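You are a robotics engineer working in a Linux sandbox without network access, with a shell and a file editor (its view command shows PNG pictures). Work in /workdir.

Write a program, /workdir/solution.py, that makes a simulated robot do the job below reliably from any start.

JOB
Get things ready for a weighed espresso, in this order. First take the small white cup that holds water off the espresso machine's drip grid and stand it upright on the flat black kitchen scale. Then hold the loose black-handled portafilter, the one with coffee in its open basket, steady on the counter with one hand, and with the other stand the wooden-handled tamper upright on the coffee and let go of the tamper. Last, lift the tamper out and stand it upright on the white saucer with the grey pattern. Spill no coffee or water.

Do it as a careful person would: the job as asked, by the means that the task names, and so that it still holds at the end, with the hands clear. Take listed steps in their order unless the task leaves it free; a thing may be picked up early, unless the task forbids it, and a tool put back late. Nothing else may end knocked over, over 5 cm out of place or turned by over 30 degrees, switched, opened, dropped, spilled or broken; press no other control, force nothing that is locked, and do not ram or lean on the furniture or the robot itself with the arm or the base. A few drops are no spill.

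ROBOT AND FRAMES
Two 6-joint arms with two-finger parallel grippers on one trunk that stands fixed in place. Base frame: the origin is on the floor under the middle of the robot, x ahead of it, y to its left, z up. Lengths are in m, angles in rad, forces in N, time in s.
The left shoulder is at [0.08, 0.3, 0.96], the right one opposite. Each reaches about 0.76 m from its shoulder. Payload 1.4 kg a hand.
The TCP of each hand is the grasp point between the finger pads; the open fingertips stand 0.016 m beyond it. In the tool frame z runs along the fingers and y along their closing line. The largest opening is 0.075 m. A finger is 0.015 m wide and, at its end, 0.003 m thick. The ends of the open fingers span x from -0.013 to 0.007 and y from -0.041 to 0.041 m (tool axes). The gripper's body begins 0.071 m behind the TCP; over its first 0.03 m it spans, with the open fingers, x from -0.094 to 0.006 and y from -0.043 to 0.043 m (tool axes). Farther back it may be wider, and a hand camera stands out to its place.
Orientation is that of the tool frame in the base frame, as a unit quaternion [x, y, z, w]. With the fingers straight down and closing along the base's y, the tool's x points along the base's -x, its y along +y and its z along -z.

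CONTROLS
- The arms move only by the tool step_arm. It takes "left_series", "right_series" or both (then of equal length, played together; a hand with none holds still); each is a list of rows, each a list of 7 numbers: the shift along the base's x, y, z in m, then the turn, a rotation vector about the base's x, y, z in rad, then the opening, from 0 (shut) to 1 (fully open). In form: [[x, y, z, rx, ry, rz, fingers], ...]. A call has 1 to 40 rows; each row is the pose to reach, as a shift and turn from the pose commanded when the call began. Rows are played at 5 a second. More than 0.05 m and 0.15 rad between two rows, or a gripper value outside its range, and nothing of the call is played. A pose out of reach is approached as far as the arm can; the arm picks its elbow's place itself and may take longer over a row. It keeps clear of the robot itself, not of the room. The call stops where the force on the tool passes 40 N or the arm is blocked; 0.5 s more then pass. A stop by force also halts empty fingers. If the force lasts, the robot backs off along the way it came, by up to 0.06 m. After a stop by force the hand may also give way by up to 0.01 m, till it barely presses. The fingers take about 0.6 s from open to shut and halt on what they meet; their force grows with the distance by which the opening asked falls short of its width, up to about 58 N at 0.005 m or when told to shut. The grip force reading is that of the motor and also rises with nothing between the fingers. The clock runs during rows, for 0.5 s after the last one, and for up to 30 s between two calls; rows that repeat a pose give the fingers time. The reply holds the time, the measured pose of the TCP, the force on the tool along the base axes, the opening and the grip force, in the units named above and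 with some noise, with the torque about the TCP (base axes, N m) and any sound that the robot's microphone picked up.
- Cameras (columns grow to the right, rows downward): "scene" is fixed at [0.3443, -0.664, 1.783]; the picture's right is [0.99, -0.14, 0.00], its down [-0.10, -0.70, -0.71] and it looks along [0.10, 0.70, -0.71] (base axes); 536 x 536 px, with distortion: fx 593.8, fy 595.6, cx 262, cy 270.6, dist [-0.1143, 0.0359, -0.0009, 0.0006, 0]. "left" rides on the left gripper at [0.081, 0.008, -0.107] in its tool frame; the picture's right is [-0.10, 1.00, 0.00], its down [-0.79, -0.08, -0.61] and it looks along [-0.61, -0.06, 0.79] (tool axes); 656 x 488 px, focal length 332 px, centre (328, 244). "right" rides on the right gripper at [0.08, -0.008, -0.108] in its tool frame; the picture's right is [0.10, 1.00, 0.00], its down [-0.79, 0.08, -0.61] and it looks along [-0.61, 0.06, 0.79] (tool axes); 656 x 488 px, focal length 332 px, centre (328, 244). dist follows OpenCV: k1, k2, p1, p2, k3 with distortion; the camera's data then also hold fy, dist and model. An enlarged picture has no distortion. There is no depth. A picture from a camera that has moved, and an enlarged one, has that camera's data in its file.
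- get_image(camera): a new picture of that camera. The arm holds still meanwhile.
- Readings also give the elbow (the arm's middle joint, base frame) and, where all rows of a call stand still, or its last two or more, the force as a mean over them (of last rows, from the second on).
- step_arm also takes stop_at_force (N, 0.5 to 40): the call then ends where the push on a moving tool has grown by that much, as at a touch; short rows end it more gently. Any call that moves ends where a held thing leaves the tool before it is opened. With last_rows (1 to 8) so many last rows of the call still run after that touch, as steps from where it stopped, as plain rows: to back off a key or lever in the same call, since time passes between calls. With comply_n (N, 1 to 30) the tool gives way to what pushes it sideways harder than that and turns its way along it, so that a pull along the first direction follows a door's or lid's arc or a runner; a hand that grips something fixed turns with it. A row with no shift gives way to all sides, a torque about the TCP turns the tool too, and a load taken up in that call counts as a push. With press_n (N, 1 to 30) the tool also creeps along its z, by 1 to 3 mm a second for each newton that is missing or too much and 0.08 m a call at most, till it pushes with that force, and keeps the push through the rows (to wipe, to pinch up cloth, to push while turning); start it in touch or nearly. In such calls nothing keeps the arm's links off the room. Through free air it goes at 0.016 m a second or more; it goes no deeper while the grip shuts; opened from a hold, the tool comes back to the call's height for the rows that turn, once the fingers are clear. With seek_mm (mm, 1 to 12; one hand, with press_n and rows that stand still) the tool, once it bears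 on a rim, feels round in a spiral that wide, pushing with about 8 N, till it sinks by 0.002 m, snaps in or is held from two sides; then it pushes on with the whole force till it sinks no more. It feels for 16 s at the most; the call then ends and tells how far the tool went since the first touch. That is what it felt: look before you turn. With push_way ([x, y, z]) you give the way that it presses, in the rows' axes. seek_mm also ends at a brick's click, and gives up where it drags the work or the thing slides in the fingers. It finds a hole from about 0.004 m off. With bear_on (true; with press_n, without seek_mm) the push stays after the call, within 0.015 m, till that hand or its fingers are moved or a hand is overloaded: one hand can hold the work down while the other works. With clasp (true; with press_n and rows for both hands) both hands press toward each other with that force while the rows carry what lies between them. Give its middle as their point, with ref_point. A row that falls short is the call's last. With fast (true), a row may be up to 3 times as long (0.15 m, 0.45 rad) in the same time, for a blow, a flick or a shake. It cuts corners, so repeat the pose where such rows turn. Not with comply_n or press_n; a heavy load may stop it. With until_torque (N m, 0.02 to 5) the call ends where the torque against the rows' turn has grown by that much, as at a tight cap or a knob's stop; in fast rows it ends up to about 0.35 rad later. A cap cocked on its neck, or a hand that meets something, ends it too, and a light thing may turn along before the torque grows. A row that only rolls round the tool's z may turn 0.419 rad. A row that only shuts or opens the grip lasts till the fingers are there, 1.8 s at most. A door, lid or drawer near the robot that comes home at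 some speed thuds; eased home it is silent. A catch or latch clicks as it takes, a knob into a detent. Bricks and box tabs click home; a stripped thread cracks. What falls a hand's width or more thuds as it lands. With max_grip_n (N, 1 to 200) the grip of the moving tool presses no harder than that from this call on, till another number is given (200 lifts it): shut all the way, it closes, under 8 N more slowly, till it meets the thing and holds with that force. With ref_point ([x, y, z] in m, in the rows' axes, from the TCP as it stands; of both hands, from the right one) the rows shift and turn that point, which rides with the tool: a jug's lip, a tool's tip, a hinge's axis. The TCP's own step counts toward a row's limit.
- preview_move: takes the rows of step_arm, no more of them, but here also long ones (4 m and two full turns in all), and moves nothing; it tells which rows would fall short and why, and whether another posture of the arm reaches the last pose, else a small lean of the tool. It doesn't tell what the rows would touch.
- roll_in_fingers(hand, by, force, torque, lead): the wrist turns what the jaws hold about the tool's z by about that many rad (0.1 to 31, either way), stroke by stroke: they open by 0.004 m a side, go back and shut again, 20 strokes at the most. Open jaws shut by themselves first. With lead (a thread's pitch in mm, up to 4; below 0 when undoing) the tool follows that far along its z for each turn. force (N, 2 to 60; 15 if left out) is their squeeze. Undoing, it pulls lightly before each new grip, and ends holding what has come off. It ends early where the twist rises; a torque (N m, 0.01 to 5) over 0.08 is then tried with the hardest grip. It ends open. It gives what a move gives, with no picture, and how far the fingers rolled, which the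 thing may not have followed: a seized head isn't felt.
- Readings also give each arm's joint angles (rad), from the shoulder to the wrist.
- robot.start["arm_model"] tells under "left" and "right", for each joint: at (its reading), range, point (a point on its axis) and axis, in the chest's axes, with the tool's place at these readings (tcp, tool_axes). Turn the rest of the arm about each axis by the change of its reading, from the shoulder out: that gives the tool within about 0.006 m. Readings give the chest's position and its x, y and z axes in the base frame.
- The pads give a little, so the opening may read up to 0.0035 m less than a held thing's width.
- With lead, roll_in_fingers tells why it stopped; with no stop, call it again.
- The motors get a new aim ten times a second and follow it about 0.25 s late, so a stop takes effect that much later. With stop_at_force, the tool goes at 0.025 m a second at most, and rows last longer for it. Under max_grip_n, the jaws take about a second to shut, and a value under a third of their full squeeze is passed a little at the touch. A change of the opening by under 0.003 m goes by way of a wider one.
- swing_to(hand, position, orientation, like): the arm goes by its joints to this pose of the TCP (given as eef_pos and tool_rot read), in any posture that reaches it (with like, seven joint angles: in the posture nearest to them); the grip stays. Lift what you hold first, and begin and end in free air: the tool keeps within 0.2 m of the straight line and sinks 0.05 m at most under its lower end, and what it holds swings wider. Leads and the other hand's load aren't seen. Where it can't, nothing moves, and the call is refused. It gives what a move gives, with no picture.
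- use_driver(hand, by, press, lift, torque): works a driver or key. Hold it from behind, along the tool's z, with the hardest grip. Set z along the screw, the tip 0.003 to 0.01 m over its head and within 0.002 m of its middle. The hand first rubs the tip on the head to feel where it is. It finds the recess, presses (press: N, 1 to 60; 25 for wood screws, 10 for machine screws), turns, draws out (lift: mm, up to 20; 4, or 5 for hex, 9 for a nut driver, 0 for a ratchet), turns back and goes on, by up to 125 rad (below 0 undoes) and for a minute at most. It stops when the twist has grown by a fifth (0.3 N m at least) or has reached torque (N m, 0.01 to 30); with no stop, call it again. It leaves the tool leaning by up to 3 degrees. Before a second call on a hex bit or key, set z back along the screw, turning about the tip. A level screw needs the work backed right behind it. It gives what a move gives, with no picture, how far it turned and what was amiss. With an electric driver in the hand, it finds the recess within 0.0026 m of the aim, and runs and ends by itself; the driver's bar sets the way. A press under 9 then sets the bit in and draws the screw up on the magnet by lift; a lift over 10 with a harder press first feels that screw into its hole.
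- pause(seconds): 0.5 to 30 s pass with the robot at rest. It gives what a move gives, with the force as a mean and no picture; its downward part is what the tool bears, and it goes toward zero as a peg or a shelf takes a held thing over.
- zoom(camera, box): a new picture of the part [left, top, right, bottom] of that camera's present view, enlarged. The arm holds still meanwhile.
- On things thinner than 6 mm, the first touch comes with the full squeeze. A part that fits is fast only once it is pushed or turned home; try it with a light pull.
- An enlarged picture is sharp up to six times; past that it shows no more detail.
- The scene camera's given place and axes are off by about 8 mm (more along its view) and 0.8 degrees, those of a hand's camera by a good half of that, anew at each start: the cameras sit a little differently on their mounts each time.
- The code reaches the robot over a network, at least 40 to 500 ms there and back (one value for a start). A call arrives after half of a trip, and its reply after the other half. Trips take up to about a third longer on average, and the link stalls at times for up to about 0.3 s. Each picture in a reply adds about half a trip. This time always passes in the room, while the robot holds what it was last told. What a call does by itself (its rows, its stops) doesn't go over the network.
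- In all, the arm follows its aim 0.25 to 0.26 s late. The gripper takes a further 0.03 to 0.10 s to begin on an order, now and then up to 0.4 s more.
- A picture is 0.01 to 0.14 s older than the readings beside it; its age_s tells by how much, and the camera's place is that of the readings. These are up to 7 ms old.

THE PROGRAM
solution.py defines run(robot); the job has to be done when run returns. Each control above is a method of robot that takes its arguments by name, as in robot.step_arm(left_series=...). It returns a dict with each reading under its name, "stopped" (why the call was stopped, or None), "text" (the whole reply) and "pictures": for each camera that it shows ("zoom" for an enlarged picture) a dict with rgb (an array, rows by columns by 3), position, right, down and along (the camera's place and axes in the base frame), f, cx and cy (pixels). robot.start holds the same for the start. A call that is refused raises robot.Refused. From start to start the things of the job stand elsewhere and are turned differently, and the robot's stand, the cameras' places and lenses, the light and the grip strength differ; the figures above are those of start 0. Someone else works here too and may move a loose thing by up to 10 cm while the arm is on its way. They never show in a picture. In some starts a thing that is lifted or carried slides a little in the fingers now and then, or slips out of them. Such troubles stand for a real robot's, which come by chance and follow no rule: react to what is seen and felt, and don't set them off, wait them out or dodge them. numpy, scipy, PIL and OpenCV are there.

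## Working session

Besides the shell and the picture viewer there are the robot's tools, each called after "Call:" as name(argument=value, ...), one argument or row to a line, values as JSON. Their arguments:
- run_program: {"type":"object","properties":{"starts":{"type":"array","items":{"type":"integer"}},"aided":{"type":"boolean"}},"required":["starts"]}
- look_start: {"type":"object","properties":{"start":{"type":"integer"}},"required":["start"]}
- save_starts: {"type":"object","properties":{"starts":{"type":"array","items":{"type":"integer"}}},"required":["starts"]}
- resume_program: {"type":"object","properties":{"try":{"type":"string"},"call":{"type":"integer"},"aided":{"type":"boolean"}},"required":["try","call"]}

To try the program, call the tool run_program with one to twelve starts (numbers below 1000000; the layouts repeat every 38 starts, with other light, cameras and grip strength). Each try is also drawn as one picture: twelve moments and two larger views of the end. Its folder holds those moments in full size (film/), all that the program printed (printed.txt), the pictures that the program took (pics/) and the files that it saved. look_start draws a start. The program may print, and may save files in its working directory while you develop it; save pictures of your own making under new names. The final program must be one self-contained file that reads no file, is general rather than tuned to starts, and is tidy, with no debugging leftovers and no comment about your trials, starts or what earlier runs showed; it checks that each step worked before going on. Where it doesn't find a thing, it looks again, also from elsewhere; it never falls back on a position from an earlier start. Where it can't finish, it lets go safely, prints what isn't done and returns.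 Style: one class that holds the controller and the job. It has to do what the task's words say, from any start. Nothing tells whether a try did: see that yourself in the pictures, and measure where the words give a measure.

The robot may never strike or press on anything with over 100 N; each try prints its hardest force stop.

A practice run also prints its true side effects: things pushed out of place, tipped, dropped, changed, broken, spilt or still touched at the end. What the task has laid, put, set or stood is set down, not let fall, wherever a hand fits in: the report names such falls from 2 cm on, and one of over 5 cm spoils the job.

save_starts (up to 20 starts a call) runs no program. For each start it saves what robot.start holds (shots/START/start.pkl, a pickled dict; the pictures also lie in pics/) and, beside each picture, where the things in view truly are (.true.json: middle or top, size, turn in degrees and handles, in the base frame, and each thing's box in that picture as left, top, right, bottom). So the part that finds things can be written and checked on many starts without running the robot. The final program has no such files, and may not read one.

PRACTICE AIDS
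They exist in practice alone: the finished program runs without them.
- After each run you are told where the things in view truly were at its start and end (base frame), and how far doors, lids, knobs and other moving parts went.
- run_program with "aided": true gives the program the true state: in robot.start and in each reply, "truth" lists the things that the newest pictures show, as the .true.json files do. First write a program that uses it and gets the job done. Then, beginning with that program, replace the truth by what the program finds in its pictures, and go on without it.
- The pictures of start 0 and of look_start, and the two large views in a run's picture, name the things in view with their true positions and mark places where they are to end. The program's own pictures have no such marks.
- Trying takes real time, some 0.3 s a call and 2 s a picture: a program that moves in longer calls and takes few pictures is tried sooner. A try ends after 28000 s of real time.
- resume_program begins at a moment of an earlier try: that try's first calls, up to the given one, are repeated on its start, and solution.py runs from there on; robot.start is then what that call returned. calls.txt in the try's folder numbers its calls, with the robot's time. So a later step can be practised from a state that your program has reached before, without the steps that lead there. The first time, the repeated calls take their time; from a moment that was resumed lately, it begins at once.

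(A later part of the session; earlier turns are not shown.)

View /tmp/a.png

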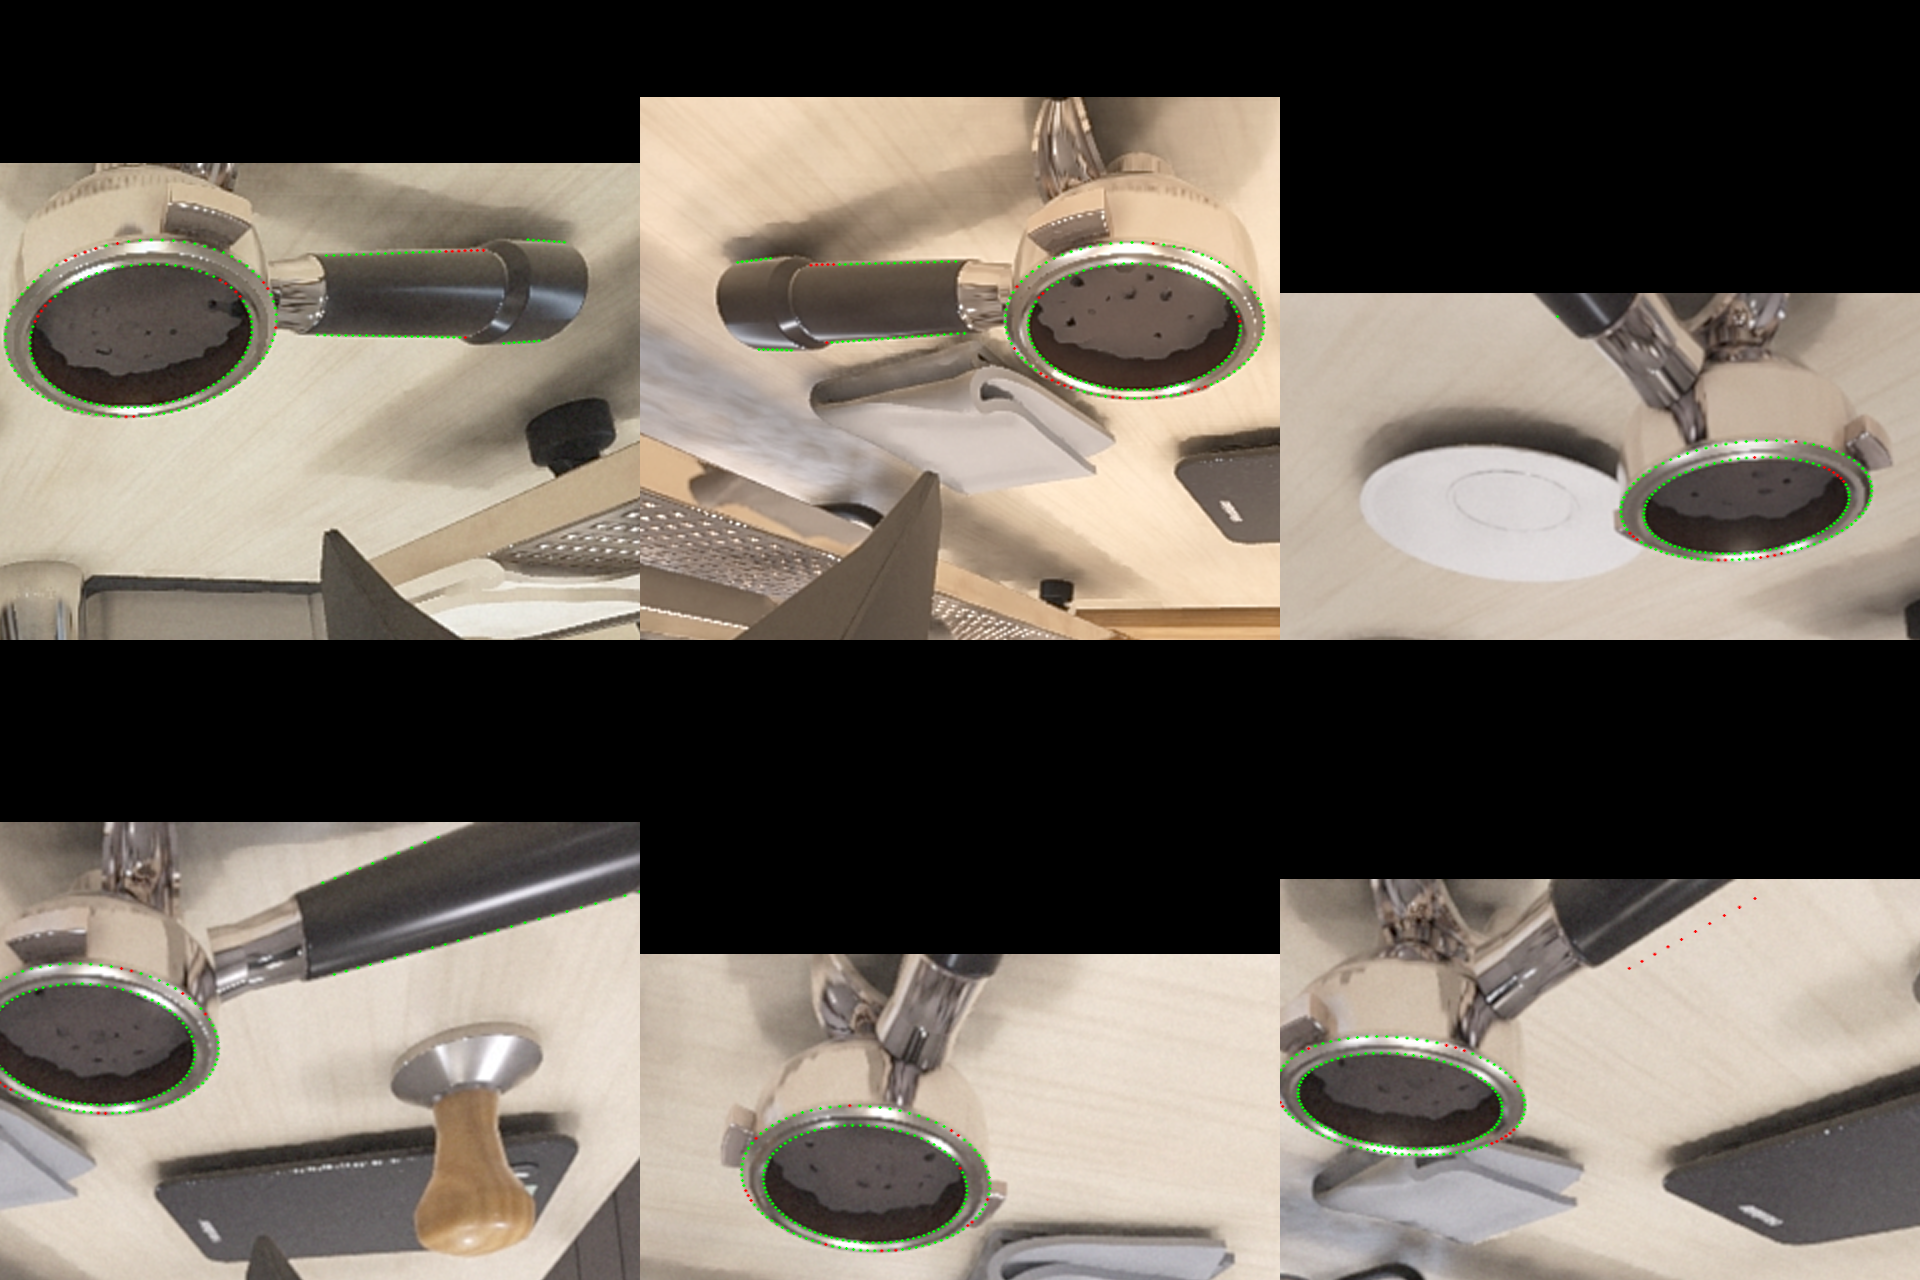

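```bash
cd /workdir/dev; wc -l *.py; cat geo.py see.py
```

```text
  355 core.py
   59 debug.py
  127 geo.py
   31 kin.py
   56 lib.py
   14 ortho.py
   11 rec.py
  185 see.py
   48 things.py
   10 truth.py
  121 vis.py
 1017 total
import numpy as np
from scipy.spatial.transform import Rotation

X, Y, Z = np.eye(3)
DEG = np.pi / 180

# The arms: link lengths, joint ranges and the give of each joint under its friction.
SIDE = {'left': 1, 'right': -1}
OTHER = {'left': 'right', 'right': 'left'}
UPPER, FORE, ELBOW_BEND, WRIST, TOOL, TOOL_OFFSET = .264, .2523, .2404, .074, .1663, .044
LOW = np.array([-2.583, -1.536, .035, -1.536, .035, -2.06])
HIGH = np.array([3.019, 2.06, 3.054, 1.536, 3.107, 2.06])
PLAY = np.array([.004, .009, .0085, .0085, .005, .005])
OPENING = .075

# Balls that cover the hand: x, y, z in the tool frame and radius. The finger's y counts from its pad.
FINGER_BALLS = np.array([(1, 2, 10, 6), (-3, 2, 0, 9), (-8, 4, -13, 13), (-4, 8, -30, 13), (-24, 8, -30, 14),
                         (-7, 12, -55, 16), (-35, 12, -55, 16), (-60, 12, -62, 16), (-82, 12, -65, 13)]) / 1000
HAND_BALLS = np.array([(x, y, -82, 18) for x in (-12, -44, -78) for y in (-28, 0, 28)]
                      + [(-44, 0, z, 32) for z in (-110, -135, -160, -185)]
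                      + [(x, 0, -124, 9) for x in (0, 18, 36, 54)] + [(88, 0, -119, 20)]) / 1000
FINGERS = 2 * len(FINGER_BALLS)


def norm(v):
    return np.linalg.norm(v, axis=-1)


def unit(v):
    return v / np.maximum(norm(v), 1e-12)[..., None]


def vec(*parts):
    return np.stack(np.broadcast_arrays(*parts), -1).astype(float)


def heading(yaw):
    return vec(np.cos(yaw), np.sin(yaw), 0)


def turn(rotvec):
    rotvec = np.asarray(rotvec, float)
    return Rotation.from_rotvec(rotvec.reshape(-1, 3)).as_matrix().reshape(*rotvec.shape, 3)


def apply(rot, v):
    return np.einsum('...ij,...j->...i', rot, v)


def grid(*axes):
    return [a.ravel() for a in np.meshgrid(*axes, indexing='ij')]


def aim(yaw, pitch):
    """The tool's axes with the fingers pitched below the level, closing level, and the camera underneath."""
    yaw, pitch = np.broadcast_arrays(yaw, pitch)
    z = heading(yaw) * np.cos(pitch)[..., None] - Z * np.sin(pitch)[..., None]
    y = heading(yaw + np.pi / 2)
    return np.stack([np.cross(y, z), y, z], -1)


def forward(hand, q):
    """The TCP, the tool's axes and the joints' centres for joint angles q."""
    side, q = SIDE[hand], np.moveaxis(np.asarray(q), -1, 0)
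    out = heading(-side * q[0])

    def link(angle):
        return out * np.sin(angle)[..., None] + Z * np.cos(angle)[..., None]

    slope = q[1] + q[2] + q[3]
    shoulder = vec(.06, .3 * side, .96) + .02 * out
    elbow = shoulder + UPPER * link(q[1])
    wrist = elbow + FORE * link(q[1] + q[2] - ELBOW_BEND)
    neck = wrist + WRIST * link(slope)
    rot = aim(-side * q[0], slope - np.pi / 2) @ turn(vec(side * (np.pi / 2 - q[4]), 0, 0)) @ turn(vec(0, 0, -side * q[5]))
    tcp = neck + apply(rot, vec(TOOL_OFFSET, 0, TOOL))
    return tcp, rot, (shoulder, elbow, wrist - .245 * link(q[1] + q[2]), wrist, neck, link(slope - np.pi / 2))


def inverse(hand, tcp, rot):
    """The joint angles for a pose, and the reach that the arm has to spare there (below 0: none)."""
    side = SIDE[hand]
    neck = tcp - apply(rot, vec(TOOL_OFFSET, 0, TOOL)) - vec(.06, .3 * side, .96)
    yaw = np.arctan2(neck[..., 1], neck[..., 0])
    slope = (np.arctan2((rot[..., 2] * heading(yaw)).sum(-1), rot[..., 2, 2]) + np.pi / 2) % (2 * np.pi) - np.pi / 2
    out, up = norm(neck[..., :2]) - .02 - WRIST * np.sin(slope), neck[..., 2] - WRIST * np.cos(slope)
    span = np.hypot(out, up)
    bend = np.arccos(np.clip((span ** 2 - UPPER ** 2 - FORE ** 2) / (2 * UPPER * FORE), -1, 1))
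    lift = np.arctan2(out, up) - np.arctan2(FORE * np.sin(bend), UPPER + FORE * np.cos(bend))
    rest = np.swapaxes(aim(yaw, slope - np.pi / 2), -1, -2) @ rot
    q = vec(-side * yaw, lift, bend + ELBOW_BEND, slope - lift - bend - ELBOW_BEND,
            np.pi / 2 - side * np.arctan2(-rest[..., 1, 2], rest[..., 2, 2]),
            -side * np.arctan2(-rest[..., 0, 1], rest[..., 0, 0]))
    ranges = np.minimum(q - LOW, HIGH - q).min(-1)
    return q, np.min([UPPER + FORE - span, ranges * .1, (norm(neck[..., :2]) - .06) * .5, (1.3 - abs(q[..., 4] - np.pi / 2)) * .1], 0)


def balls(hand, q, width):
    """Centres and radii of the balls that cover the fingers, the hand and the arm, in that order."""
    tcp, rot, (shoulder, elbow, heel, wrist, neck, back) = forward(hand, q)
    finger = FINGER_BALLS + (0, width / 2, 0, 0)
    tool = np.r_[finger, finger * (1, -1, 1, 1), HAND_BALLS]
    arm = [(neck + .05 * back, .038), (neck + .07 * back, .038), (wrist, .045), ((wrist + neck) / 2, .042), (elbow, .045)]
    arm += [(heel + (wrist - heel) * t, .038) for t in (0, .2, .4, .6, .8)]
    arm += [(shoulder + (elbow - shoulder) * t, .038) for t in (.3, .55, .8)]
    centres = tcp[..., None, :] + tool[:, :3] @ np.swapaxes(rot, -1, -2)
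    return np.concatenate([centres, np.stack([c for c, _ in arm], -2)], -2), np.r_[tool[:, 3], [r for _, r in arm]]


def block(low, high):
    low, high = np.array(low, float), np.array(high, float)
    return (low + high) / 2, np.eye(3), abs(high - low) / 2, 0.


def rod(a, b, radius):
    a, b = np.array(a, float), np.array(b, float)
    z = unit(b - a)
    x = unit(np.cross(z, (.6, .8, .1)))
    return (a + b) / 2, np.c_[x, np.cross(z, x), z], vec(0, 0, norm(b - a) / 2), radius


def distance(solid, points):
    """The signed distance from a block or a rod."""
    centre, axes, half, radius = solid
    d = abs((points - centre) @ axes) - half
    side = np.hypot(np.maximum(d[..., 0], 0), np.maximum(d[..., 1], 0)) + np.minimum(np.maximum(d[..., 0], d[..., 1]), 0) - radius
    return np.hypot(np.maximum(side, 0), np.maximum(d[..., 2], 0)) + np.minimum(np.maximum(side, d[..., 2]), 0)
from geo import *
from types import SimpleNamespace
import cv2
from scipy.ndimage import gaussian_filter1d, maximum_filter1d

DARK, WOOD, WHITE = range(3)


def bar(tone, *knots):
    """Edge probes (place, axis, radius, tone) on both sides of a tube through knots (x, y, z, radius in mm)."""
    knots, rows = np.array(knots) / 1000, []
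    for a, b in zip(knots, knots[1:]):
        count = int(np.clip(norm(b[:3] - a[:3]) / .006, 1, 12))
        for t in (np.arange(count) + .5) / count:
            at = a + (b - a) * t
            rows += [[*at[:3], *(way * unit(b[:3] - a[:3])), at[3], tone] for way in (1, -1)]
    return np.array(rows)


def hoop(tone, centre, radius, half=(0, 0), count=24):
    """Edge probes round a level circle or rounded rectangle (mm)."""
    half = vec(*half, 0)
    far = heading(np.arange(count) * 2 * np.pi / count) * (half + radius) * 1.42
    core = np.clip(far, -half, half)
    out = unit(far - core)
    return np.c_[(centre + core + out * radius) / 1000, np.cross(Z, out), np.zeros(count), np.full(count, tone)]


def probe_edges(probes, eye):
    out = unit(np.cross(probes[:, 3:6], eye - probes[:, :3]))
    return probes[:, :3] + out * probes[:, 6:7], out


def turned_edges(profile, creases, eye, step):
    """The visible edges of an upright turned body: points and outward directions."""
    knots = np.array(profile) / 1000
    sides = np.diff(knots, axis=0)
    normals = unit(sides[:, ::-1] * (1, -1))
    facing = np.arctan2(eye[1], eye[0])

    def ring(radius, z, angle):
        return vec(radius * np.cos(angle + facing), radius * np.sin(angle + facing), z)

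    points, outs = [], []
    for i, (knot, side, normal) in enumerate(zip(knots, sides, normals)):
        graze = (normal @ knot - normal[1] * eye[2]) / (normal[0] * norm(eye[:2]) + 1e-12)
        if abs(graze) < 1 and normal[0] > 0:
            count = max(1, round(norm(side) / step))
            along = knot + side * ((np.arange(count) + .5) / count)[:, None]
            for angle in np.arccos(graze), -np.arccos(graze):
                points.append(ring(*along.T, angle))
                outs.append(np.tile(ring(*normal, angle), (count, 1)))
        if i and knot[0]:
            angle = np.linspace(0, 2 * np.pi, int(2 * np.pi * knot[0] / step), endpoint=False)
            at, before, after = ring(*knot, angle), ring(*normals[i - 1], angle), ring(*normal, angle)
            to_eye = unit(eye - at)
            lit = (before * to_eye).sum(1), (after * to_eye).sum(1)
            keep = (lit[0] * lit[1] < 0) & (normals[i - 1] @ side < 0) | (np.minimum(*lit) > .05) & (i in creases)
            points.append(at[keep])
            outs.append(unit(np.cross(ring(1, 0, angle + np.pi / 2), to_eye))[keep])
    points, outs = np.concatenate(points), np.concatenate(outs)
    body = cv2.fillPoly(np.zeros((700, 320), np.uint8), [np.rint(np.array(profile) * 4 + (0, 240)).astype(np.int32)], 1)
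    rays = points[:, None] + unit(eye - points)[:, None] * np.arange(.002, .13, .0015)[:, None]
    hidden = np.all([body[np.clip(r[..., 2] * 4000 + 240.5, 0, 699).astype(int),
                          np.clip(norm(r[..., :2]) * 4000 + .5, 0, 319).astype(int)].any(1)
                     for r in (rays + outs[:, None] * 5e-4, rays - outs[:, None] * 5e-4)], 0)
    return points[~hidden], outs[~hidden]


def project(view, points):
    d = (points - view.eye) @ view.axes.T
    xy = d[..., :2] / np.maximum(d[..., 2:], 1e-3)
    if view.dist.any():
        r2 = np.minimum((xy * xy).sum(-1, keepdims=True), 1.5)
        k1, k2, p1, p2, k3 = view.dist
        xy = xy * (1 + r2 * (k1 + r2 * (k2 + r2 * k3)) + 2 * (xy @ (p2, p1))[..., None]) + r2 * (p2, p1)
    return xy * view.focus + view.centre


def sample(image, pixels):
    flat = pixels.reshape(-1, 2).astype(np.float32)
    rows = np.resize(flat, (len(flat) // 1024 + 1, 1024, 2))
    values = cv2.remap(image, rows, None, cv2.INTER_LINEAR, borderMode=cv2.BORDER_CONSTANT)
    return values.reshape(-1, *image.shape[2:])[:len(flat)].reshape(*pixels.shape[:-1], *image.shape[2:])


def make_view(picture):
    image = cv2.GaussianBlur(picture['rgb'].astype(np.float32), (0, 0), .7)
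    log = np.log(image + 8)
    light, warm = log.mean(2), log[..., 0] - log[..., 2]
    free = np.pad(np.ones((light.shape[0] - 6, light.shape[1] - 6), np.float32), 3)
    return SimpleNamespace(eye=np.array(picture['position'], float), image=image, free=free, rgb=picture['rgb'],
                           axes=np.array([picture[k] for k in ('right', 'down', 'along')], float),
                           focus=vec(picture['f'], picture.get('fy', picture['f'])),
                           centre=vec(picture['cx'], picture['cy']) - .5, dist=np.array(picture.get('dist', [0.] * 5)),
                           tones=[-light * .7, warm * 2, light * .7 - warm * 2])


def contrast(view, probes, places, gap):
    """How well the colours on both sides of a thing's edges agree with it, at each place (x, y, z, yaw)."""
    rot = np.swapaxes(turn(places[:, 3:] * Z), 1, 2)
    points = places[:, None, :3] + probes[:, :3] @ rot
    out = unit(np.cross(probes[:, 3:6] @ rot, view.eye - points))
    radius = probes[:, 6:7]
    inner = project(view, points + out * np.where(radius > 0, np.maximum(radius - gap, 0), -gap))
    outer = project(view, points + out * (radius + gap))
    total = 0
    for tone, image in enumerate(view.tones):
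        mine = probes[:, 7] == tone
        if mine.any():
            a, b = inner[:, mine], outer[:, mine]
            seen = sample(view.free, a) * sample(view.free, b) > .99
            total = total + (seen * np.clip((sample(image, a) - sample(image, b)) / .4, -1, 1)).sum(1)
    return total / len(probes)


def search(view, probes, centre, span, gap, rng, keep=3):
    """The likeliest few places (x, y, z, yaw) of a thing within span of centre."""
    grain = vec(gap, gap, gap, gap / norm(probes[:, :2]).max())
    count = int(np.clip(np.prod(np.maximum(span[:3] / gap * 2, 1)), 1500, 16000))
    places = centre + rng.uniform(-1, 1, (count, 4)) * span
    places[0] = centre
    for parents, children, scatter in (80, 50, 1.5), (30, 50, .8), (12, 60, .4), (keep, 0, 0):
        scores = np.concatenate([contrast(view, probes, part, gap) for part in np.array_split(places, len(places) // 2000 + 1)])
        order = np.argsort(-scores)[:2500]
        places, scores, best = places[order], scores[order], []
        while len(places) and len(best) < parents:
            best.append((places[0], scores[0]))
            far = norm(places[:, :3] - places[0, :3]) > gap * (1.5 if children else 6)
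            places, scores = places[far], scores[far]
        if not children:
            return best
        places = np.array([place for place, _ in best])[:, None] + rng.normal(0, scatter, (len(best), children, 4)) * grain * (np.arange(children) > 0)[:, None]
        places[:, children // 2:, 3] = centre[3] + rng.uniform(-1, 1, (len(best), children - children // 2)) * span[3]
        places = np.clip(places.reshape(-1, 4), centre - span, centre + span)


def edge_strength(view, pixels, across, reach):
    line = pixels[:, None] + np.arange(-reach - 1, reach + 2)[:, None] * across[:, None]
    colour = sum(sample(view.image, line + k * across[:, None, ::-1] * (1, -1)) for k in (-1.2, 0, 1.2)) / 3
    slope = (colour[:, :-2] - colour[:, 2:]) / (12 + .05 * (colour[:, :-2] + colour[:, 2:]).mean(-1, keepdims=True))
    return np.sqrt(slope.mean(-1) ** 2 + 4 * slope.var(-1))


def fit(view, edges, place, rot, spread, span, rng):
    """Lays a model on the picture's edges. edges(place, rot) gives its points and their outward directions.

    spread (a shift and a turn) tells how far off the first pose may be, span how far to search."""
    moved = np.zeros(6)
    for scale in 1, .35, .12, 0, 0, 0:
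        points, outs, share = edges(place, rot)
        pixels = project(view, points)
        seen = sample(view.free, pixels) > .99
        if seen.sum() < 15:
            return None
        points, outs, pixels = points[seen], outs[seen], pixels[seen]
        across = unit(project(view, points + 1e-4 * outs) - pixels)
        ways = [*np.eye(3), *(np.cross(axis, points - place) for axis in np.eye(3))]
        slopes = np.stack([((project(view, points + 1e-5 * way) - pixels) * across).sum(1) / 1e-5 for way in ways], 1)
        rows = np.arange(len(points))
        if scale:
            trials = rng.uniform(-1, 1, (3000, 6)) * span * scale * (np.arange(3000) > 0)[:, None]
            shifts = trials @ slopes.T
            reach = int(np.clip(np.percentile(abs(shifts[::10]), 97), 4, 90))
            blur = max(.8, reach / 14)
            strength = edge_strength(view, pixels, across, reach)
            strength = gaussian_filter1d(maximum_filter1d(strength / (strength + .5), 2 * int(blur) + 1, 1), blur, 1)
            strength = np.pad(strength - strength.mean(1, keepdims=True) / 2, ((0, 0), (1, 1)))
            scores = strength[rows, np.clip(np.rint(shifts).astype(int) + reach + 1, 0, 2 * reach + 2)].mean(1)
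            step = trials[(scores - .004 * (((moved + trials) / spread) ** 2).sum(1)).argmax()]
        else:
            strength = edge_strength(view, pixels, across, 4)
            peaks = (strength[:, 1:-1] >= strength[:, :-2]) & (strength[:, 1:-1] > strength[:, 2:])
            at = (np.sqrt(strength[:, 1:-1]) * peaks * np.exp(-np.arange(-3, 4) ** 2 / 12)).argmax(1)
            a, b, c = (strength[rows, at + k] for k in range(3))
            offsets = at - 3 + np.clip(.5 * (a - c) / np.minimum(a - 2 * b + c, -1e-6), -.5, .5)
            trust, step = peaks[rows, at] * b ** 2 / (b ** 2 + .09), np.zeros(6)
            for _ in range(5):
                weighed = slopes.T * trust / (1 + ((offsets - slopes @ step) / .8) ** 2) / 4
                step = np.linalg.solve(weighed @ slopes + np.diag(spread ** -2.), weighed @ offsets - moved / spread ** 2)
        moved, place, rot = moved + step, place + step[:3], turn(step[3:]) @ rot
    good = (trust > .4) & (abs(offsets - slopes @ step) < 1.1)
    return SimpleNamespace(place=place, rot=rot, quality=good.mean(), share=share * seen.mean(),
                           cov=np.linalg.inv(weighed @ slopes + np.diag(vec(.1, .1, .1, 1, 1, 1) ** -2)),
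                           dbg=(pixels + across * (slopes @ step)[:, None], good, offsets - slopes @ step, points, across))
```

```bash
cd /workdir/dev; cat things.py core.py
```

```text
from see import *
COUNTER = .905
def post(tone, *knots):
    return bar(tone, *[(0, 0, z, r) for r, z in knots])
NONE = np.zeros((0, 8))
def thing(height, solids, profile=None, creases=(), exact=NONE, rough=NONE, gap=.005, swing=0):
    return SimpleNamespace(swing=swing,height=height, solids=solids, profile=profile, creases=creases, exact=exact, probes=np.r_[exact, rough], gap=gap)
def handle_at(d):
    return d, 0, -39 - .25 * (d - 107)
# The machine's frame: on the counter under the group head that holds the locked portafilter.
MACHINE = [block((-.085,-.23,0),(.12,.545,.095)), block((.09,-.23,0),(.5,.545,.45)),
           rod((0,0,.23),(-.176,.031,.207),.016), rod((-.036,-.19,.282),(-.053,-.195,.125),.006), rod((0,.165,.195),(.02,.165,.35),.01),
           rod((0,0,.17),(0,0,.25),.04), rod((0,0,.245),(0,0,.405),.058), rod((0,.322,.245),(0,.322,.405),.058),
           rod((0,0,.405),(-.103,.055,.415),.012), rod((0,.322,.405),(-.103,.377,.415),.012)]
ROOM = [(c,a,h+(.008*(r==0),.008*(r==0),.008*(r>0)),r+.008*(r>0)) for c,a,h,r in MACHINE] + [block((-.195,-.01,0),(-.05,.13,.034)), block((-.235,-.9,0),(.3,-.45,.115))]
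COUNTER_FRONT = -.475
THINGS = {
 'cup': thing(.1, [rod((0,0,0),(0,0,.053),.032), rod((.042,0,.02),(.042,0,.052),.01)],
     [(0,0),(14,0),(14.9,4),(18.8,8),(24.2,15),(27.4,24),(30,35),(31.3,51),(30.5,52.9),(28.3,52.3),(27,30),(15,8),(0,6)],
     exact=bar(WHITE,(33,0,20,3.8),(40,0,24,3.8),(46,0,31,3.8),(48,0,39,3.8),(44,0,46,3.8),(37,0,48,3.8)),
     rough=np.r_[post(WHITE,(26,20),(30,35),(31,51)),hoop(WHITE,(0,0,52),31,count=12)],gap=.004,swing=np.pi),
 'tamper': thing(0, [rod((0,0,0),(0,0,.012),.0285), rod((0,0,0),(0,0,.086),.021)],
     [(0,0),(28.5,0),(28.5,5.5),(12.5,17),(12,20),(10.3,30),(11.2,40),(12.5,48.3),(14.9,55.5),(18.9,62),(20.8,67),(20.9,72),(20.3,77),(17.1,81.6),(12.7,83.8),(8,85.4),(0,86)],(2,),
     rough=np.r_[post(WOOD,(11,22),(11.5,44),(20,66),(20.5,79)),hoop(WOOD,(0,0,75),20,count=8)]),
 'saucer': thing(0, [rod((0,0,0),(0,0,.016),.06)], exact=hoop(WHITE,(0,0,15.5),59.5,count=120)),
 'scale': thing(0, [block((-.11,-.085,0),(.11,.085,.018))], exact=hoop(DARK,(0,0,16),20,(90,65),120),gap=.01,swing=.5),
 'portafilter': thing(.068, [rod((0,0,-.068),(0,0,0),.04), rod(vec(*handle_at(40))/1000,vec(*handle_at(176))/1000,.016)],
     [(0,-34),(24,-34),(33.5,-20),(34,-2),(35,-1),(34,0),(29.5,0),(29.5,-17),(0,-17)],(6,),
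     exact=np.r_[bar(DARK,(*handle_at(60),12),(*handle_at(132),12.5)),bar(DARK,(*handle_at(148),15.5),(*handle_at(170),15.5))],
     rough=hoop(DARK,(0,0,0),28),swing=np.pi),
 'machine': thing(0,MACHINE),
}
def edges_of(view,model,keep=None):
    def edges(place, rot):
        eye = rot.T @ (view.eye - place)
        points, outs = probe_edges(model.exact, eye)
        if model.profile:
            more = turned_edges(model.profile, model.creases, eye, max(.002, 2 * norm(eye) / view.focus[0]))
            points, outs = np.r_[points, more[0]], np.r_[outs, more[1]]
        return place + points @ rot.T, outs @ rot.T, 1.
    return edges
def draw(view,fits,img=None,zoom=1):
    im=np.ascontiguousarray((255*(view.rgb/255.)**.7).astype(np.uint8)) if img is None else img
    if zoom!=1: im=cv2.resize(im,None,fx=zoom,fy=zoom,interpolation=cv2.INTER_CUBIC)
    for f in fits:
        if f:
            for (a,b),g in zip((f.dbg[0]+.5)*zoom-.5,f.dbg[1]): cv2.circle(im,(int(round(a*8)),int(round(b*8))),7,(0,255,0) if g else (255,0,0),-1,cv2.LINE_AA,3)
    return im
from things import *
from scipy.sparse.csgraph import dijkstra

PARK_PITCH = 60 * DEG
CAMERAS = ('left', 'right', 'scene')
FINGER = np.array([(6.5, 23.2, -52.7), (6.5, 21.7, -48), (6.5, 15.7, -33.6), (6.5, 11.5, -23.6), (6.5, 7.7, -14.9),
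                   (6.5, 5.6, -5.2), (6.5, 4, 5), (6.5, 2, 14.8), (3, 0, 14.7), (-4.4, 0, 13.3), (-8.9, 0, 8.7),
                   (-16, 0, .9), (-25.3, 0, -13.1), (-33.5, 0, -26.1)]) / 1000


def rotvec(rot):
    return Rotation.from_matrix(rot).as_rotvec()


def between(a, b, t):
    """The poses at the fractions t of the straight way from pose a to pose b."""
    t = np.asarray(t)[:, None]
    return a[0] + (b[0] - a[0]) * t, turn(rotvec(b[1] @ a[1].T) * t) @ a[1]


def stride(a, b):
    """The length of the way between two poses, a radian counting as 0.2 m."""
    return max(norm(b[0] - a[0]), .2 * norm(rotvec(b[1] @ a[1].T)))


def posed(solids, place, rot):
    return [(place + rot @ centre, rot @ axes, half, radius) for centre, axes, half, radius in solids]


def skin(solids):
    """Points spread over the mantles of rods."""
    ring = heading(np.arange(8) * np.pi / 4)
    return np.concatenate([centre + (ring * radius + z * Z) @ axes.T for centre, axes, half, radius in solids
                           for z in np.linspace(-half[2], half[2], 2 + int(half[2] / .025))])


class Core:
    def __init__(self, robot):
        self.robot, self.read = robot, dict(robot.start)
        self.rng = np.random.default_rng(0)
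        self.opening = dict.fromkeys(SIDE, 1.)
        self.lag = {hand: np.zeros(6) for hand in SIDE}
        self.held = dict.fromkeys(SIDE)
        self.slot = {name: slice(6 * i, 6 * i + 6) for i, name in enumerate([*CAMERAS, *THINGS])}
        self.state, self.cov = np.zeros(6 * len(self.slot)), np.zeros((6 * len(self.slot),) * 2)
        self.known, self.mount = set(), {}
        self.restart('scene', 0, vec(.009, .009, .009, .014, .014, .014))
        for hand in SIDE:
            self.restart(hand, 0, vec(.006, .006, .006, .045, .045, .03))
            view, (tcp, rot) = make_view(robot.start['pictures'][hand]), self.reading(hand)
            self.mount[hand] = SimpleNamespace(eye=(view.eye - tcp) @ rot, axes=view.axes @ rot, shift=np.zeros(3), quality=0)

    # What is known: each camera's error and each thing's pose, six numbers each, in one Kalman filter.

    def restart(self, name, value, spread):
        at = self.slot[name]
        self.state[at], self.cov[at], self.cov[:, at] = value, 0, 0
        self.cov[at, at] = np.diag(spread ** 2)
        self.known.add(name)

    def reading(self, hand):
        return np.array(self.read[hand + '_eef_pos']), Rotation.from_quat(self.read[hand + '_tool_rot']).as_matrix()

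    def width(self, hand):
        return self.read[hand + '_gripper_width']

    def holder(self, name):
        return next((hand for hand, held in self.held.items() if held and held.name == name), None)

    def pose(self, name):
        """The place and axes of a hand's tool or of a thing."""
        value, hand = self.state[self.slot[name]], self.holder(name)
        if name in SIDE:
            tcp, rot = self.reading(name)
            return tcp + value[:3], turn(value[3:]) @ rot
        if hand:
            tcp, rot = self.pose(hand)
            return tcp + rot @ self.held[hand].place, rot @ self.held[hand].rot
        return value[:3].copy(), turn(value[3:] * (1, 1, 0)) @ turn(value[5] * Z)

    def sensitivity(self, view, name):
        """How the pose at which a view shows a thing depends on the state."""
        slopes = np.zeros((6, len(self.state)))
        slopes[:, self.slot[name]] = np.eye(6)
        slopes[:, self.slot[view.camera]] = -np.eye(6)
        slopes[:3, self.slot[view.camera]][:, 3:] = np.cross(np.eye(3), self.pose(name)[0] - view.pivot)
        return slopes

    def learn(self, view, name, found):
        place, rot = self.pose(name)
        ray = found.place - view.eye
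        noise = found.cov + np.diag(vec(.0003, .0003, .0003, .02, .02, .02) ** 2)
        noise[:3, :3] += np.outer(ray, ray) * .008 ** 2 + np.eye(3) * (ray @ ray) * .003 ** 2
        slopes = self.sensitivity(view, name)
        gain = self.cov @ slopes.T @ np.linalg.inv(slopes @ self.cov @ slopes.T + noise)
        self.state += gain @ np.r_[found.place - place, rotvec(found.rot @ rot.T)]
        self.cov -= gain @ slopes @ self.cov
        self.cov = (self.cov + self.cov.T) / 2
        self.correct(view)

    # Seeing

    def view(self, camera, picture=None):
        view = make_view(picture or self.robot.get_image(camera=camera)['pictures'][camera])
        view.camera, view.given = camera, (view.eye, view.axes, view.eye)
        if camera in SIDE:
            mount, eye, rot = self.mount[camera], view.eye, view.axes.T @ self.mount[camera].axes
            view.eye, view.axes = mount.eye + mount.shift, mount.axes
            if mount.quality < .8 and self.opening[camera] == 1:
                self.calibrate(view)
            finger = np.r_[FINGER, [(-.05, 0, -.06), (.0065, .026, -.072)]] + Y * self.width(camera) / 2
            palm = np.array([(.007, .07, -.062), (.007, -.07, -.062), (-.03, -.07, -.1), (-.03, .07, -.1)])
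            for part in finger, finger * (1, -1, 1), palm:
                cv2.fillPoly(view.free, [np.rint(project(view, part)).astype(np.int32)], 0)
            view.free = cv2.erode(view.free, np.ones((9, 9)))
            view.given = eye + rot @ mount.shift, view.axes @ rot.T, eye - rot @ mount.eye
        self.correct(view)
        return view

    def correct(self, view):
        eye, axes, pivot = view.given
        error = self.state[self.slot[view.camera]]
        view.pivot = pivot + error[:3]
        view.eye, view.axes = view.pivot + turn(error[3:]) @ (eye - pivot), axes @ turn(error[3:]).T

    def calibrate(self, view):
        """Finds how a hand's camera sits on its mount, from the outline of the open fingers."""
        mount = self.mount[view.camera]
        line = FINGER + Y * self.width(view.camera) / 2
        points = (line[:-1, None] + np.diff(line, axis=0)[:, None] * np.arange(.125, 1, .25)[:, None]).reshape(-1, 3)
        outs = unit(np.cross(points - mount.eye, np.repeat(np.diff(line, axis=0), 4, 0)))
        points, outs = np.r_[points, points * (1, -1, 1)], np.r_[outs, outs * (1, -1, 1)]
        view.eye, fixed = mount.eye, vec(1, 1, 1, 1e-3, 1e-3, 1e-3)
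        for _ in range(3):
            found = fit(view, lambda place, rot: (points + place, outs, 1), np.zeros(3), np.eye(3), .006 * fixed, .012 * fixed, self.rng)
            if found.quality > mount.quality:
                mount.shift, mount.quality = -found.place, found.quality
        view.eye = mount.eye + mount.shift

    def hidden(self, view, points, name):
        """Which points of a thing the arms or other things hide."""
        way = view.eye - points
        length, way = norm(way), unit(way)
        rays = points[:, None] + way[:, None] * np.minimum(np.geomspace(.006, .6, 32), length[:, None] - .02)[..., None]
        hidden = np.any([(distance(solid, rays) < 0).any(1) for solid in self.solids([name], False)] or [length < 0], 0)
        for hand in set(SIDE) - {view.camera}:
            centres, radii = self.body(hand)
            along = np.clip(((centres - points[:, None]) * way[:, None]).sum(-1), 0, length[:, None])
            hidden |= (norm(points[:, None] + way[:, None] * along[..., None] - centres) < radii).any(1)
        return hidden

    def edges(self, view, name):
        model = THINGS[name]

        def edges(place, rot):
            eye = (view.eye - place) @ rot
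            points, outs = probe_edges(model.exact, eye)
            if model.profile:
                more = turned_edges(model.profile, model.creases, eye, max(.002, 2 * norm(eye) / view.focus[0]))
                points, outs = np.r_[points, more[0]], np.r_[outs, more[1]]
            points, outs = place + points @ rot.T, outs @ rot.T
            seen = ~self.hidden(view, points, name)
            return points[seen], outs[seen], seen.mean()
        return edges

    def detect(self, view, name, centre, span, lean):
        """The best match of a thing's model within span of centre (x, y, z, yaw), or None."""
        model, matches = THINGS[name], []
        gap = model.gap * np.clip(norm(centre[:3] - view.eye) / .4, .6, 1)
        tilt = self.pose(name)[1][:, 2] if name in self.known else Z
        for place, score in search(view, model.probes, centre, span, gap, self.rng):
            found = fit(view, self.edges(view, name), place[:3], turn(np.cross(Z, tilt)) @ turn(place[3] * Z),
                        vec(.02, .02, .02, lean, lean, .1), vec(gap, gap, gap, lean, lean, .04), self.rng)
            if found and found.share > .25:
                found.score = score / found.share
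                found.merit = found.quality + .3 * score
                matches.append(found)
                if found.quality > .85 and score > .5:
                    break
        best = max(matches, key=lambda found: found.merit, default=None)
        self.note(view, name, matches, best)
        return best if best and best.quality > .6 and best.score > .45 else None

    def note(self, *a):
        pass

    def look(self, view, name):
        """Looks for a thing where it should be, then round about. Tells whether it was found."""
        place, rot = self.pose(name)
        slopes = self.sensitivity(view, name)
        spread = np.sqrt(np.diag(slopes @ self.cov @ slopes.T))
        centre = np.r_[place, np.arctan2(rot[1, 0], rot[0, 0])]
        span = np.minimum(3 * spread[[0, 1, 2, 5]] + (.005, .005, .004, .05), np.pi)
        lean = 1.5 * spread[3:5].max() + .01
        found = self.detect(view, name, centre, span, lean)
        if not found:
            found = self.detect(view, name, centre, span + (.11, .11, 0, THINGS[name].swing), lean)
            if not found:
                return False
            self.put(name, np.r_[found.place[:2], place[2]], found.rot, .1)
        self.learn(view, name, found)
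        return True

    def put(self, name, place, rot, spread):
        """Starts the estimate of a standing thing afresh."""
        self.restart(name, np.r_[place, 0, 0, np.arctan2(rot[1, 0], rot[0, 0])], vec(spread, spread, .001, .005, .005, spread * 10))

    # Reach and room

    def joints(self, hand, place, rot):
        """The joint readings that bring the tool to a pose, and the reach to spare."""
        error = self.state[self.slot[hand]]
        return inverse(hand, place - error[:3], turn(-error[3:]) @ rot)

    def body(self, hand):
        return balls(hand, inverse(hand, *self.pose(hand))[0], self.width(hand))

    def solids(self, skip=(), room=True):
        solids = [solid for name in THINGS if name in self.known and name not in skip
                  for solid in posed(THINGS[name].solids, *self.pose(name))]
        if room:
            solids += [block((-.15, -.42, .8), (.13, .42, .91)), rod((-.1, 0, .9), (-.1, 0, 2), .03)]
            solids += posed(ROOM, *self.pose('machine')) if 'machine' in self.known else []
        return solids

    def clearance(self, hand, places, rots, skip=(), width=None, more=(), alone=False):
        """The least gap that the arm and its load keep at each pose; -1 where the pose is out of reach."""
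        held = self.held[hand]
        spare = self.joints(hand, places, rots)[1]
        reached = spare > .003
        places, rots = places[reached], rots[reached]
        centres, radii = balls(hand, inverse(hand, places, rots)[0], self.width(hand) if width is None else width)
        low = np.where(np.arange(len(radii)) < FINGERS, .012, 0)
        if held:
            load = held.place + skin(THINGS[held.name].solids) @ held.rot.T
            centres = np.concatenate([centres, places[:, None] + load @ np.swapaxes(rots, 1, 2)], 1)
            radii, low, skip = np.r_[radii, np.zeros(len(load))], np.r_[low, np.full(len(load), .014)], [*skip, held.name]
        gaps = np.minimum(spare[reached] * 2 + .004, (distance(self.counter(), centres) - radii + low).min(1, initial=1))
        solids = self.solids(skip) + list(more)
        if not alone:
            solids += [(centre, None, None, radius + .01) for centre, radius in zip(*self.body(OTHER[hand]))]
        box = centres.min((0, 1), initial=9), centres.max((0, 1), initial=-9)
        for solid in solids:
            size = solid[3] + (0 if solid[2] is None else norm(solid[2]))
            if norm(solid[0] - np.clip(solid[0], *box)) < size + .1:
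                apart = norm(centres - solid[0]) - size if solid[2] is None else distance(solid, centres)
                gaps = np.minimum(gaps, (apart - radii).min(1))
        result = np.full(len(spare), -1.)
        result[reached] = gaps
        return result

    def counter(self):
        front = self.pose('machine')[0][0] + COUNTER_FRONT if 'machine' in self.known else .25
        return block((front, -3, .3), (2, 3, COUNTER))

    def route(self, hand, goal, skip=()):
        """A chain of poses that leads clear of everything to a goal, or None."""
        start, count = self.pose(hand), 150
        places, rots = between(start, goal, self.rng.uniform(0, 1, count))
        wide = self.rng.uniform(.1, 1, (count, 1))
        shifts = self.rng.normal((-.03, 0, .05), (.1, .08, .07), (count, 3)) * wide
        if self.held[hand]:
            shifts[:, 2] *= self.rng.uniform(0, 1, count)
        else:
            rots = turn(rots[..., 1] * self.rng.normal(0, .4, (count, 1)) * wide) @ rots
        places, rots = places + shifts, turn(Z * self.rng.normal(0, .5, (count, 1)) * wide) @ rots
        places, rots = np.r_[[start[0], goal[0]], places], np.r_[[start[1], goal[1]], rots]
        gaps = self.clearance(hand, places, rots, skip)
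        need = min(.01, gaps[1] - .003)
        keep = np.r_[True, True, gaps[2:] > .015]
        nodes, gaps = list(zip(places[keep], rots[keep])), gaps[keep]

        def toll(gap):
            return 1 + 6 * np.clip(1 - gap / .035, 0, 1) ** 2

        cosine = (np.einsum('aij,bij->ab', rots[keep], rots[keep]) - 1) / 2
        lengths = np.maximum(norm(places[keep][:, None] - places[keep]), .2 * np.arccos(np.clip(cosine, -1, 1)))
        costs, checked = lengths + .04, set()
        while len(checked) < 400:
            total, before = dijkstra(costs, indices=0, return_predecessors=True)
            if np.isinf(total[1]):
                break
            chain = [1]
            while chain[0]:
                chain.insert(0, before[chain[0]])
            fresh = set(zip(chain, chain[1:])) - checked
            if not fresh:
                return [nodes[i] for i in chain]
            for a, b in fresh:
                t = np.linspace(0, 1, int(lengths[a, b] / .012) + 3)
                along = self.clearance(hand, *between(nodes[a], nodes[b], t), skip)
                bound = np.minimum(need, gaps[0] - .003 + .1 * t * lengths[a, b]) if a == 0 else need
                costs[a, b] = lengths[a, b] * toll(along).mean() + .04 if (along >= bound).all() else np.inf
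            checked |= fresh
        return None

    # Moving

    def send(self, hand, rows, **options):
        before = np.array(self.read[hand + '_joint angles'])
        reply = self.robot.step_arm(**{hand + '_series': np.asarray(rows, float).tolist()}, **options)
        self.read.update(reply)
        if reply['stopped']:
            self.lag[hand] = np.zeros(6)
        at, drift = self.slot[hand], vec(.003, .003, .003, .009, .009, .009) ** 2
        travel = min(2, abs(self.read[hand + '_joint angles'] - before).sum())
        self.cov[at, at] += np.diag(drift * travel * (np.diag(self.cov[at, at]) < drift * 6))
        return reply['stopped']

    def follow(self, hand, chain, pace, **options):
        """Plays a chain of poses, each joint led by its play. Tells why the arm was stopped, if it was."""
        marks = np.cumsum([0] + [stride(a, b) + 1e-9 for a, b in zip(chain, chain[1:])])
        count = int(marks[-1] / pace * 1.25) + 1
        speed = np.minimum(np.minimum(np.arange(count) + 1, count - np.arange(count)), max(1, min(4, count / 5)))
        ways = np.cumsum(speed) / speed.sum() * marks[-1]
        legs = np.clip(np.searchsorted(marks, ways) - 1, 0, len(chain) - 2)
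        poses = [between(chain[i], chain[i + 1], [(way - marks[i]) / (marks[i + 1] - marks[i])]) for i, way in zip(legs, ways)]
        targets = self.joints(hand, *map(np.concatenate, zip(*poses)))[0]
        q = inverse(hand, *self.reading(hand))[0]
        for part in np.array_split(targets, len(targets) // 38 + 1):
            tcp, rot, _ = forward(hand, q + self.lag[hand])
            rows, lags = [], []
            for target in part:
                going = abs(target - q) > .0008
                self.lag[hand], q = np.where(going, np.sign(target - q) * PLAY, self.lag[hand]), np.where(going, target, q)
                place, axes, _ = forward(hand, q + self.lag[hand])
                rows.append([*(place - tcp), *rotvec(axes @ rot.T), self.opening[hand]])
            stopped = self.send(hand, rows + rows[-1:], **options)
            if stopped:
                return stopped
        return None

    def move(self, hand, place, rot=None, pace=.008, within=.003):
        """Goes straight to a pose and takes up what the soft joints leave."""
        goal = place, self.pose(hand)[1] if rot is None else rot
        for _ in range(5):
            if stride(self.pose(hand), goal) < within:
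                break
            if self.follow(hand, [self.pose(hand), goal], pace):
                raise RuntimeError(f'the {hand} arm met something')

    def travel(self, hand, place, rot, skip=()):
        chain = self.route(hand, (place, rot), skip) or self.route(hand, (place, rot), skip)
        if not chain:
            raise RuntimeError(f'the {hand} arm finds no clear way')
        if self.follow(hand, chain, .014 if self.held[hand] else .022):
            raise RuntimeError(f'the {hand} arm met something')
        self.move(hand, place, rot, within=.006)

    def fingers(self, hand, width, force=200):
        self.opening[hand] = width / OPENING
        self.send(hand, [[0] * 6 + [self.opening[hand]]] * (6 if force < 200 else 2), max_grip_n=force)

    def parked(self, hand, yaw=-.0):
        return vec(.06, .3 * SIDE[hand], 1.13) + .25 * heading(yaw), aim(yaw, PARK_PITCH)
```

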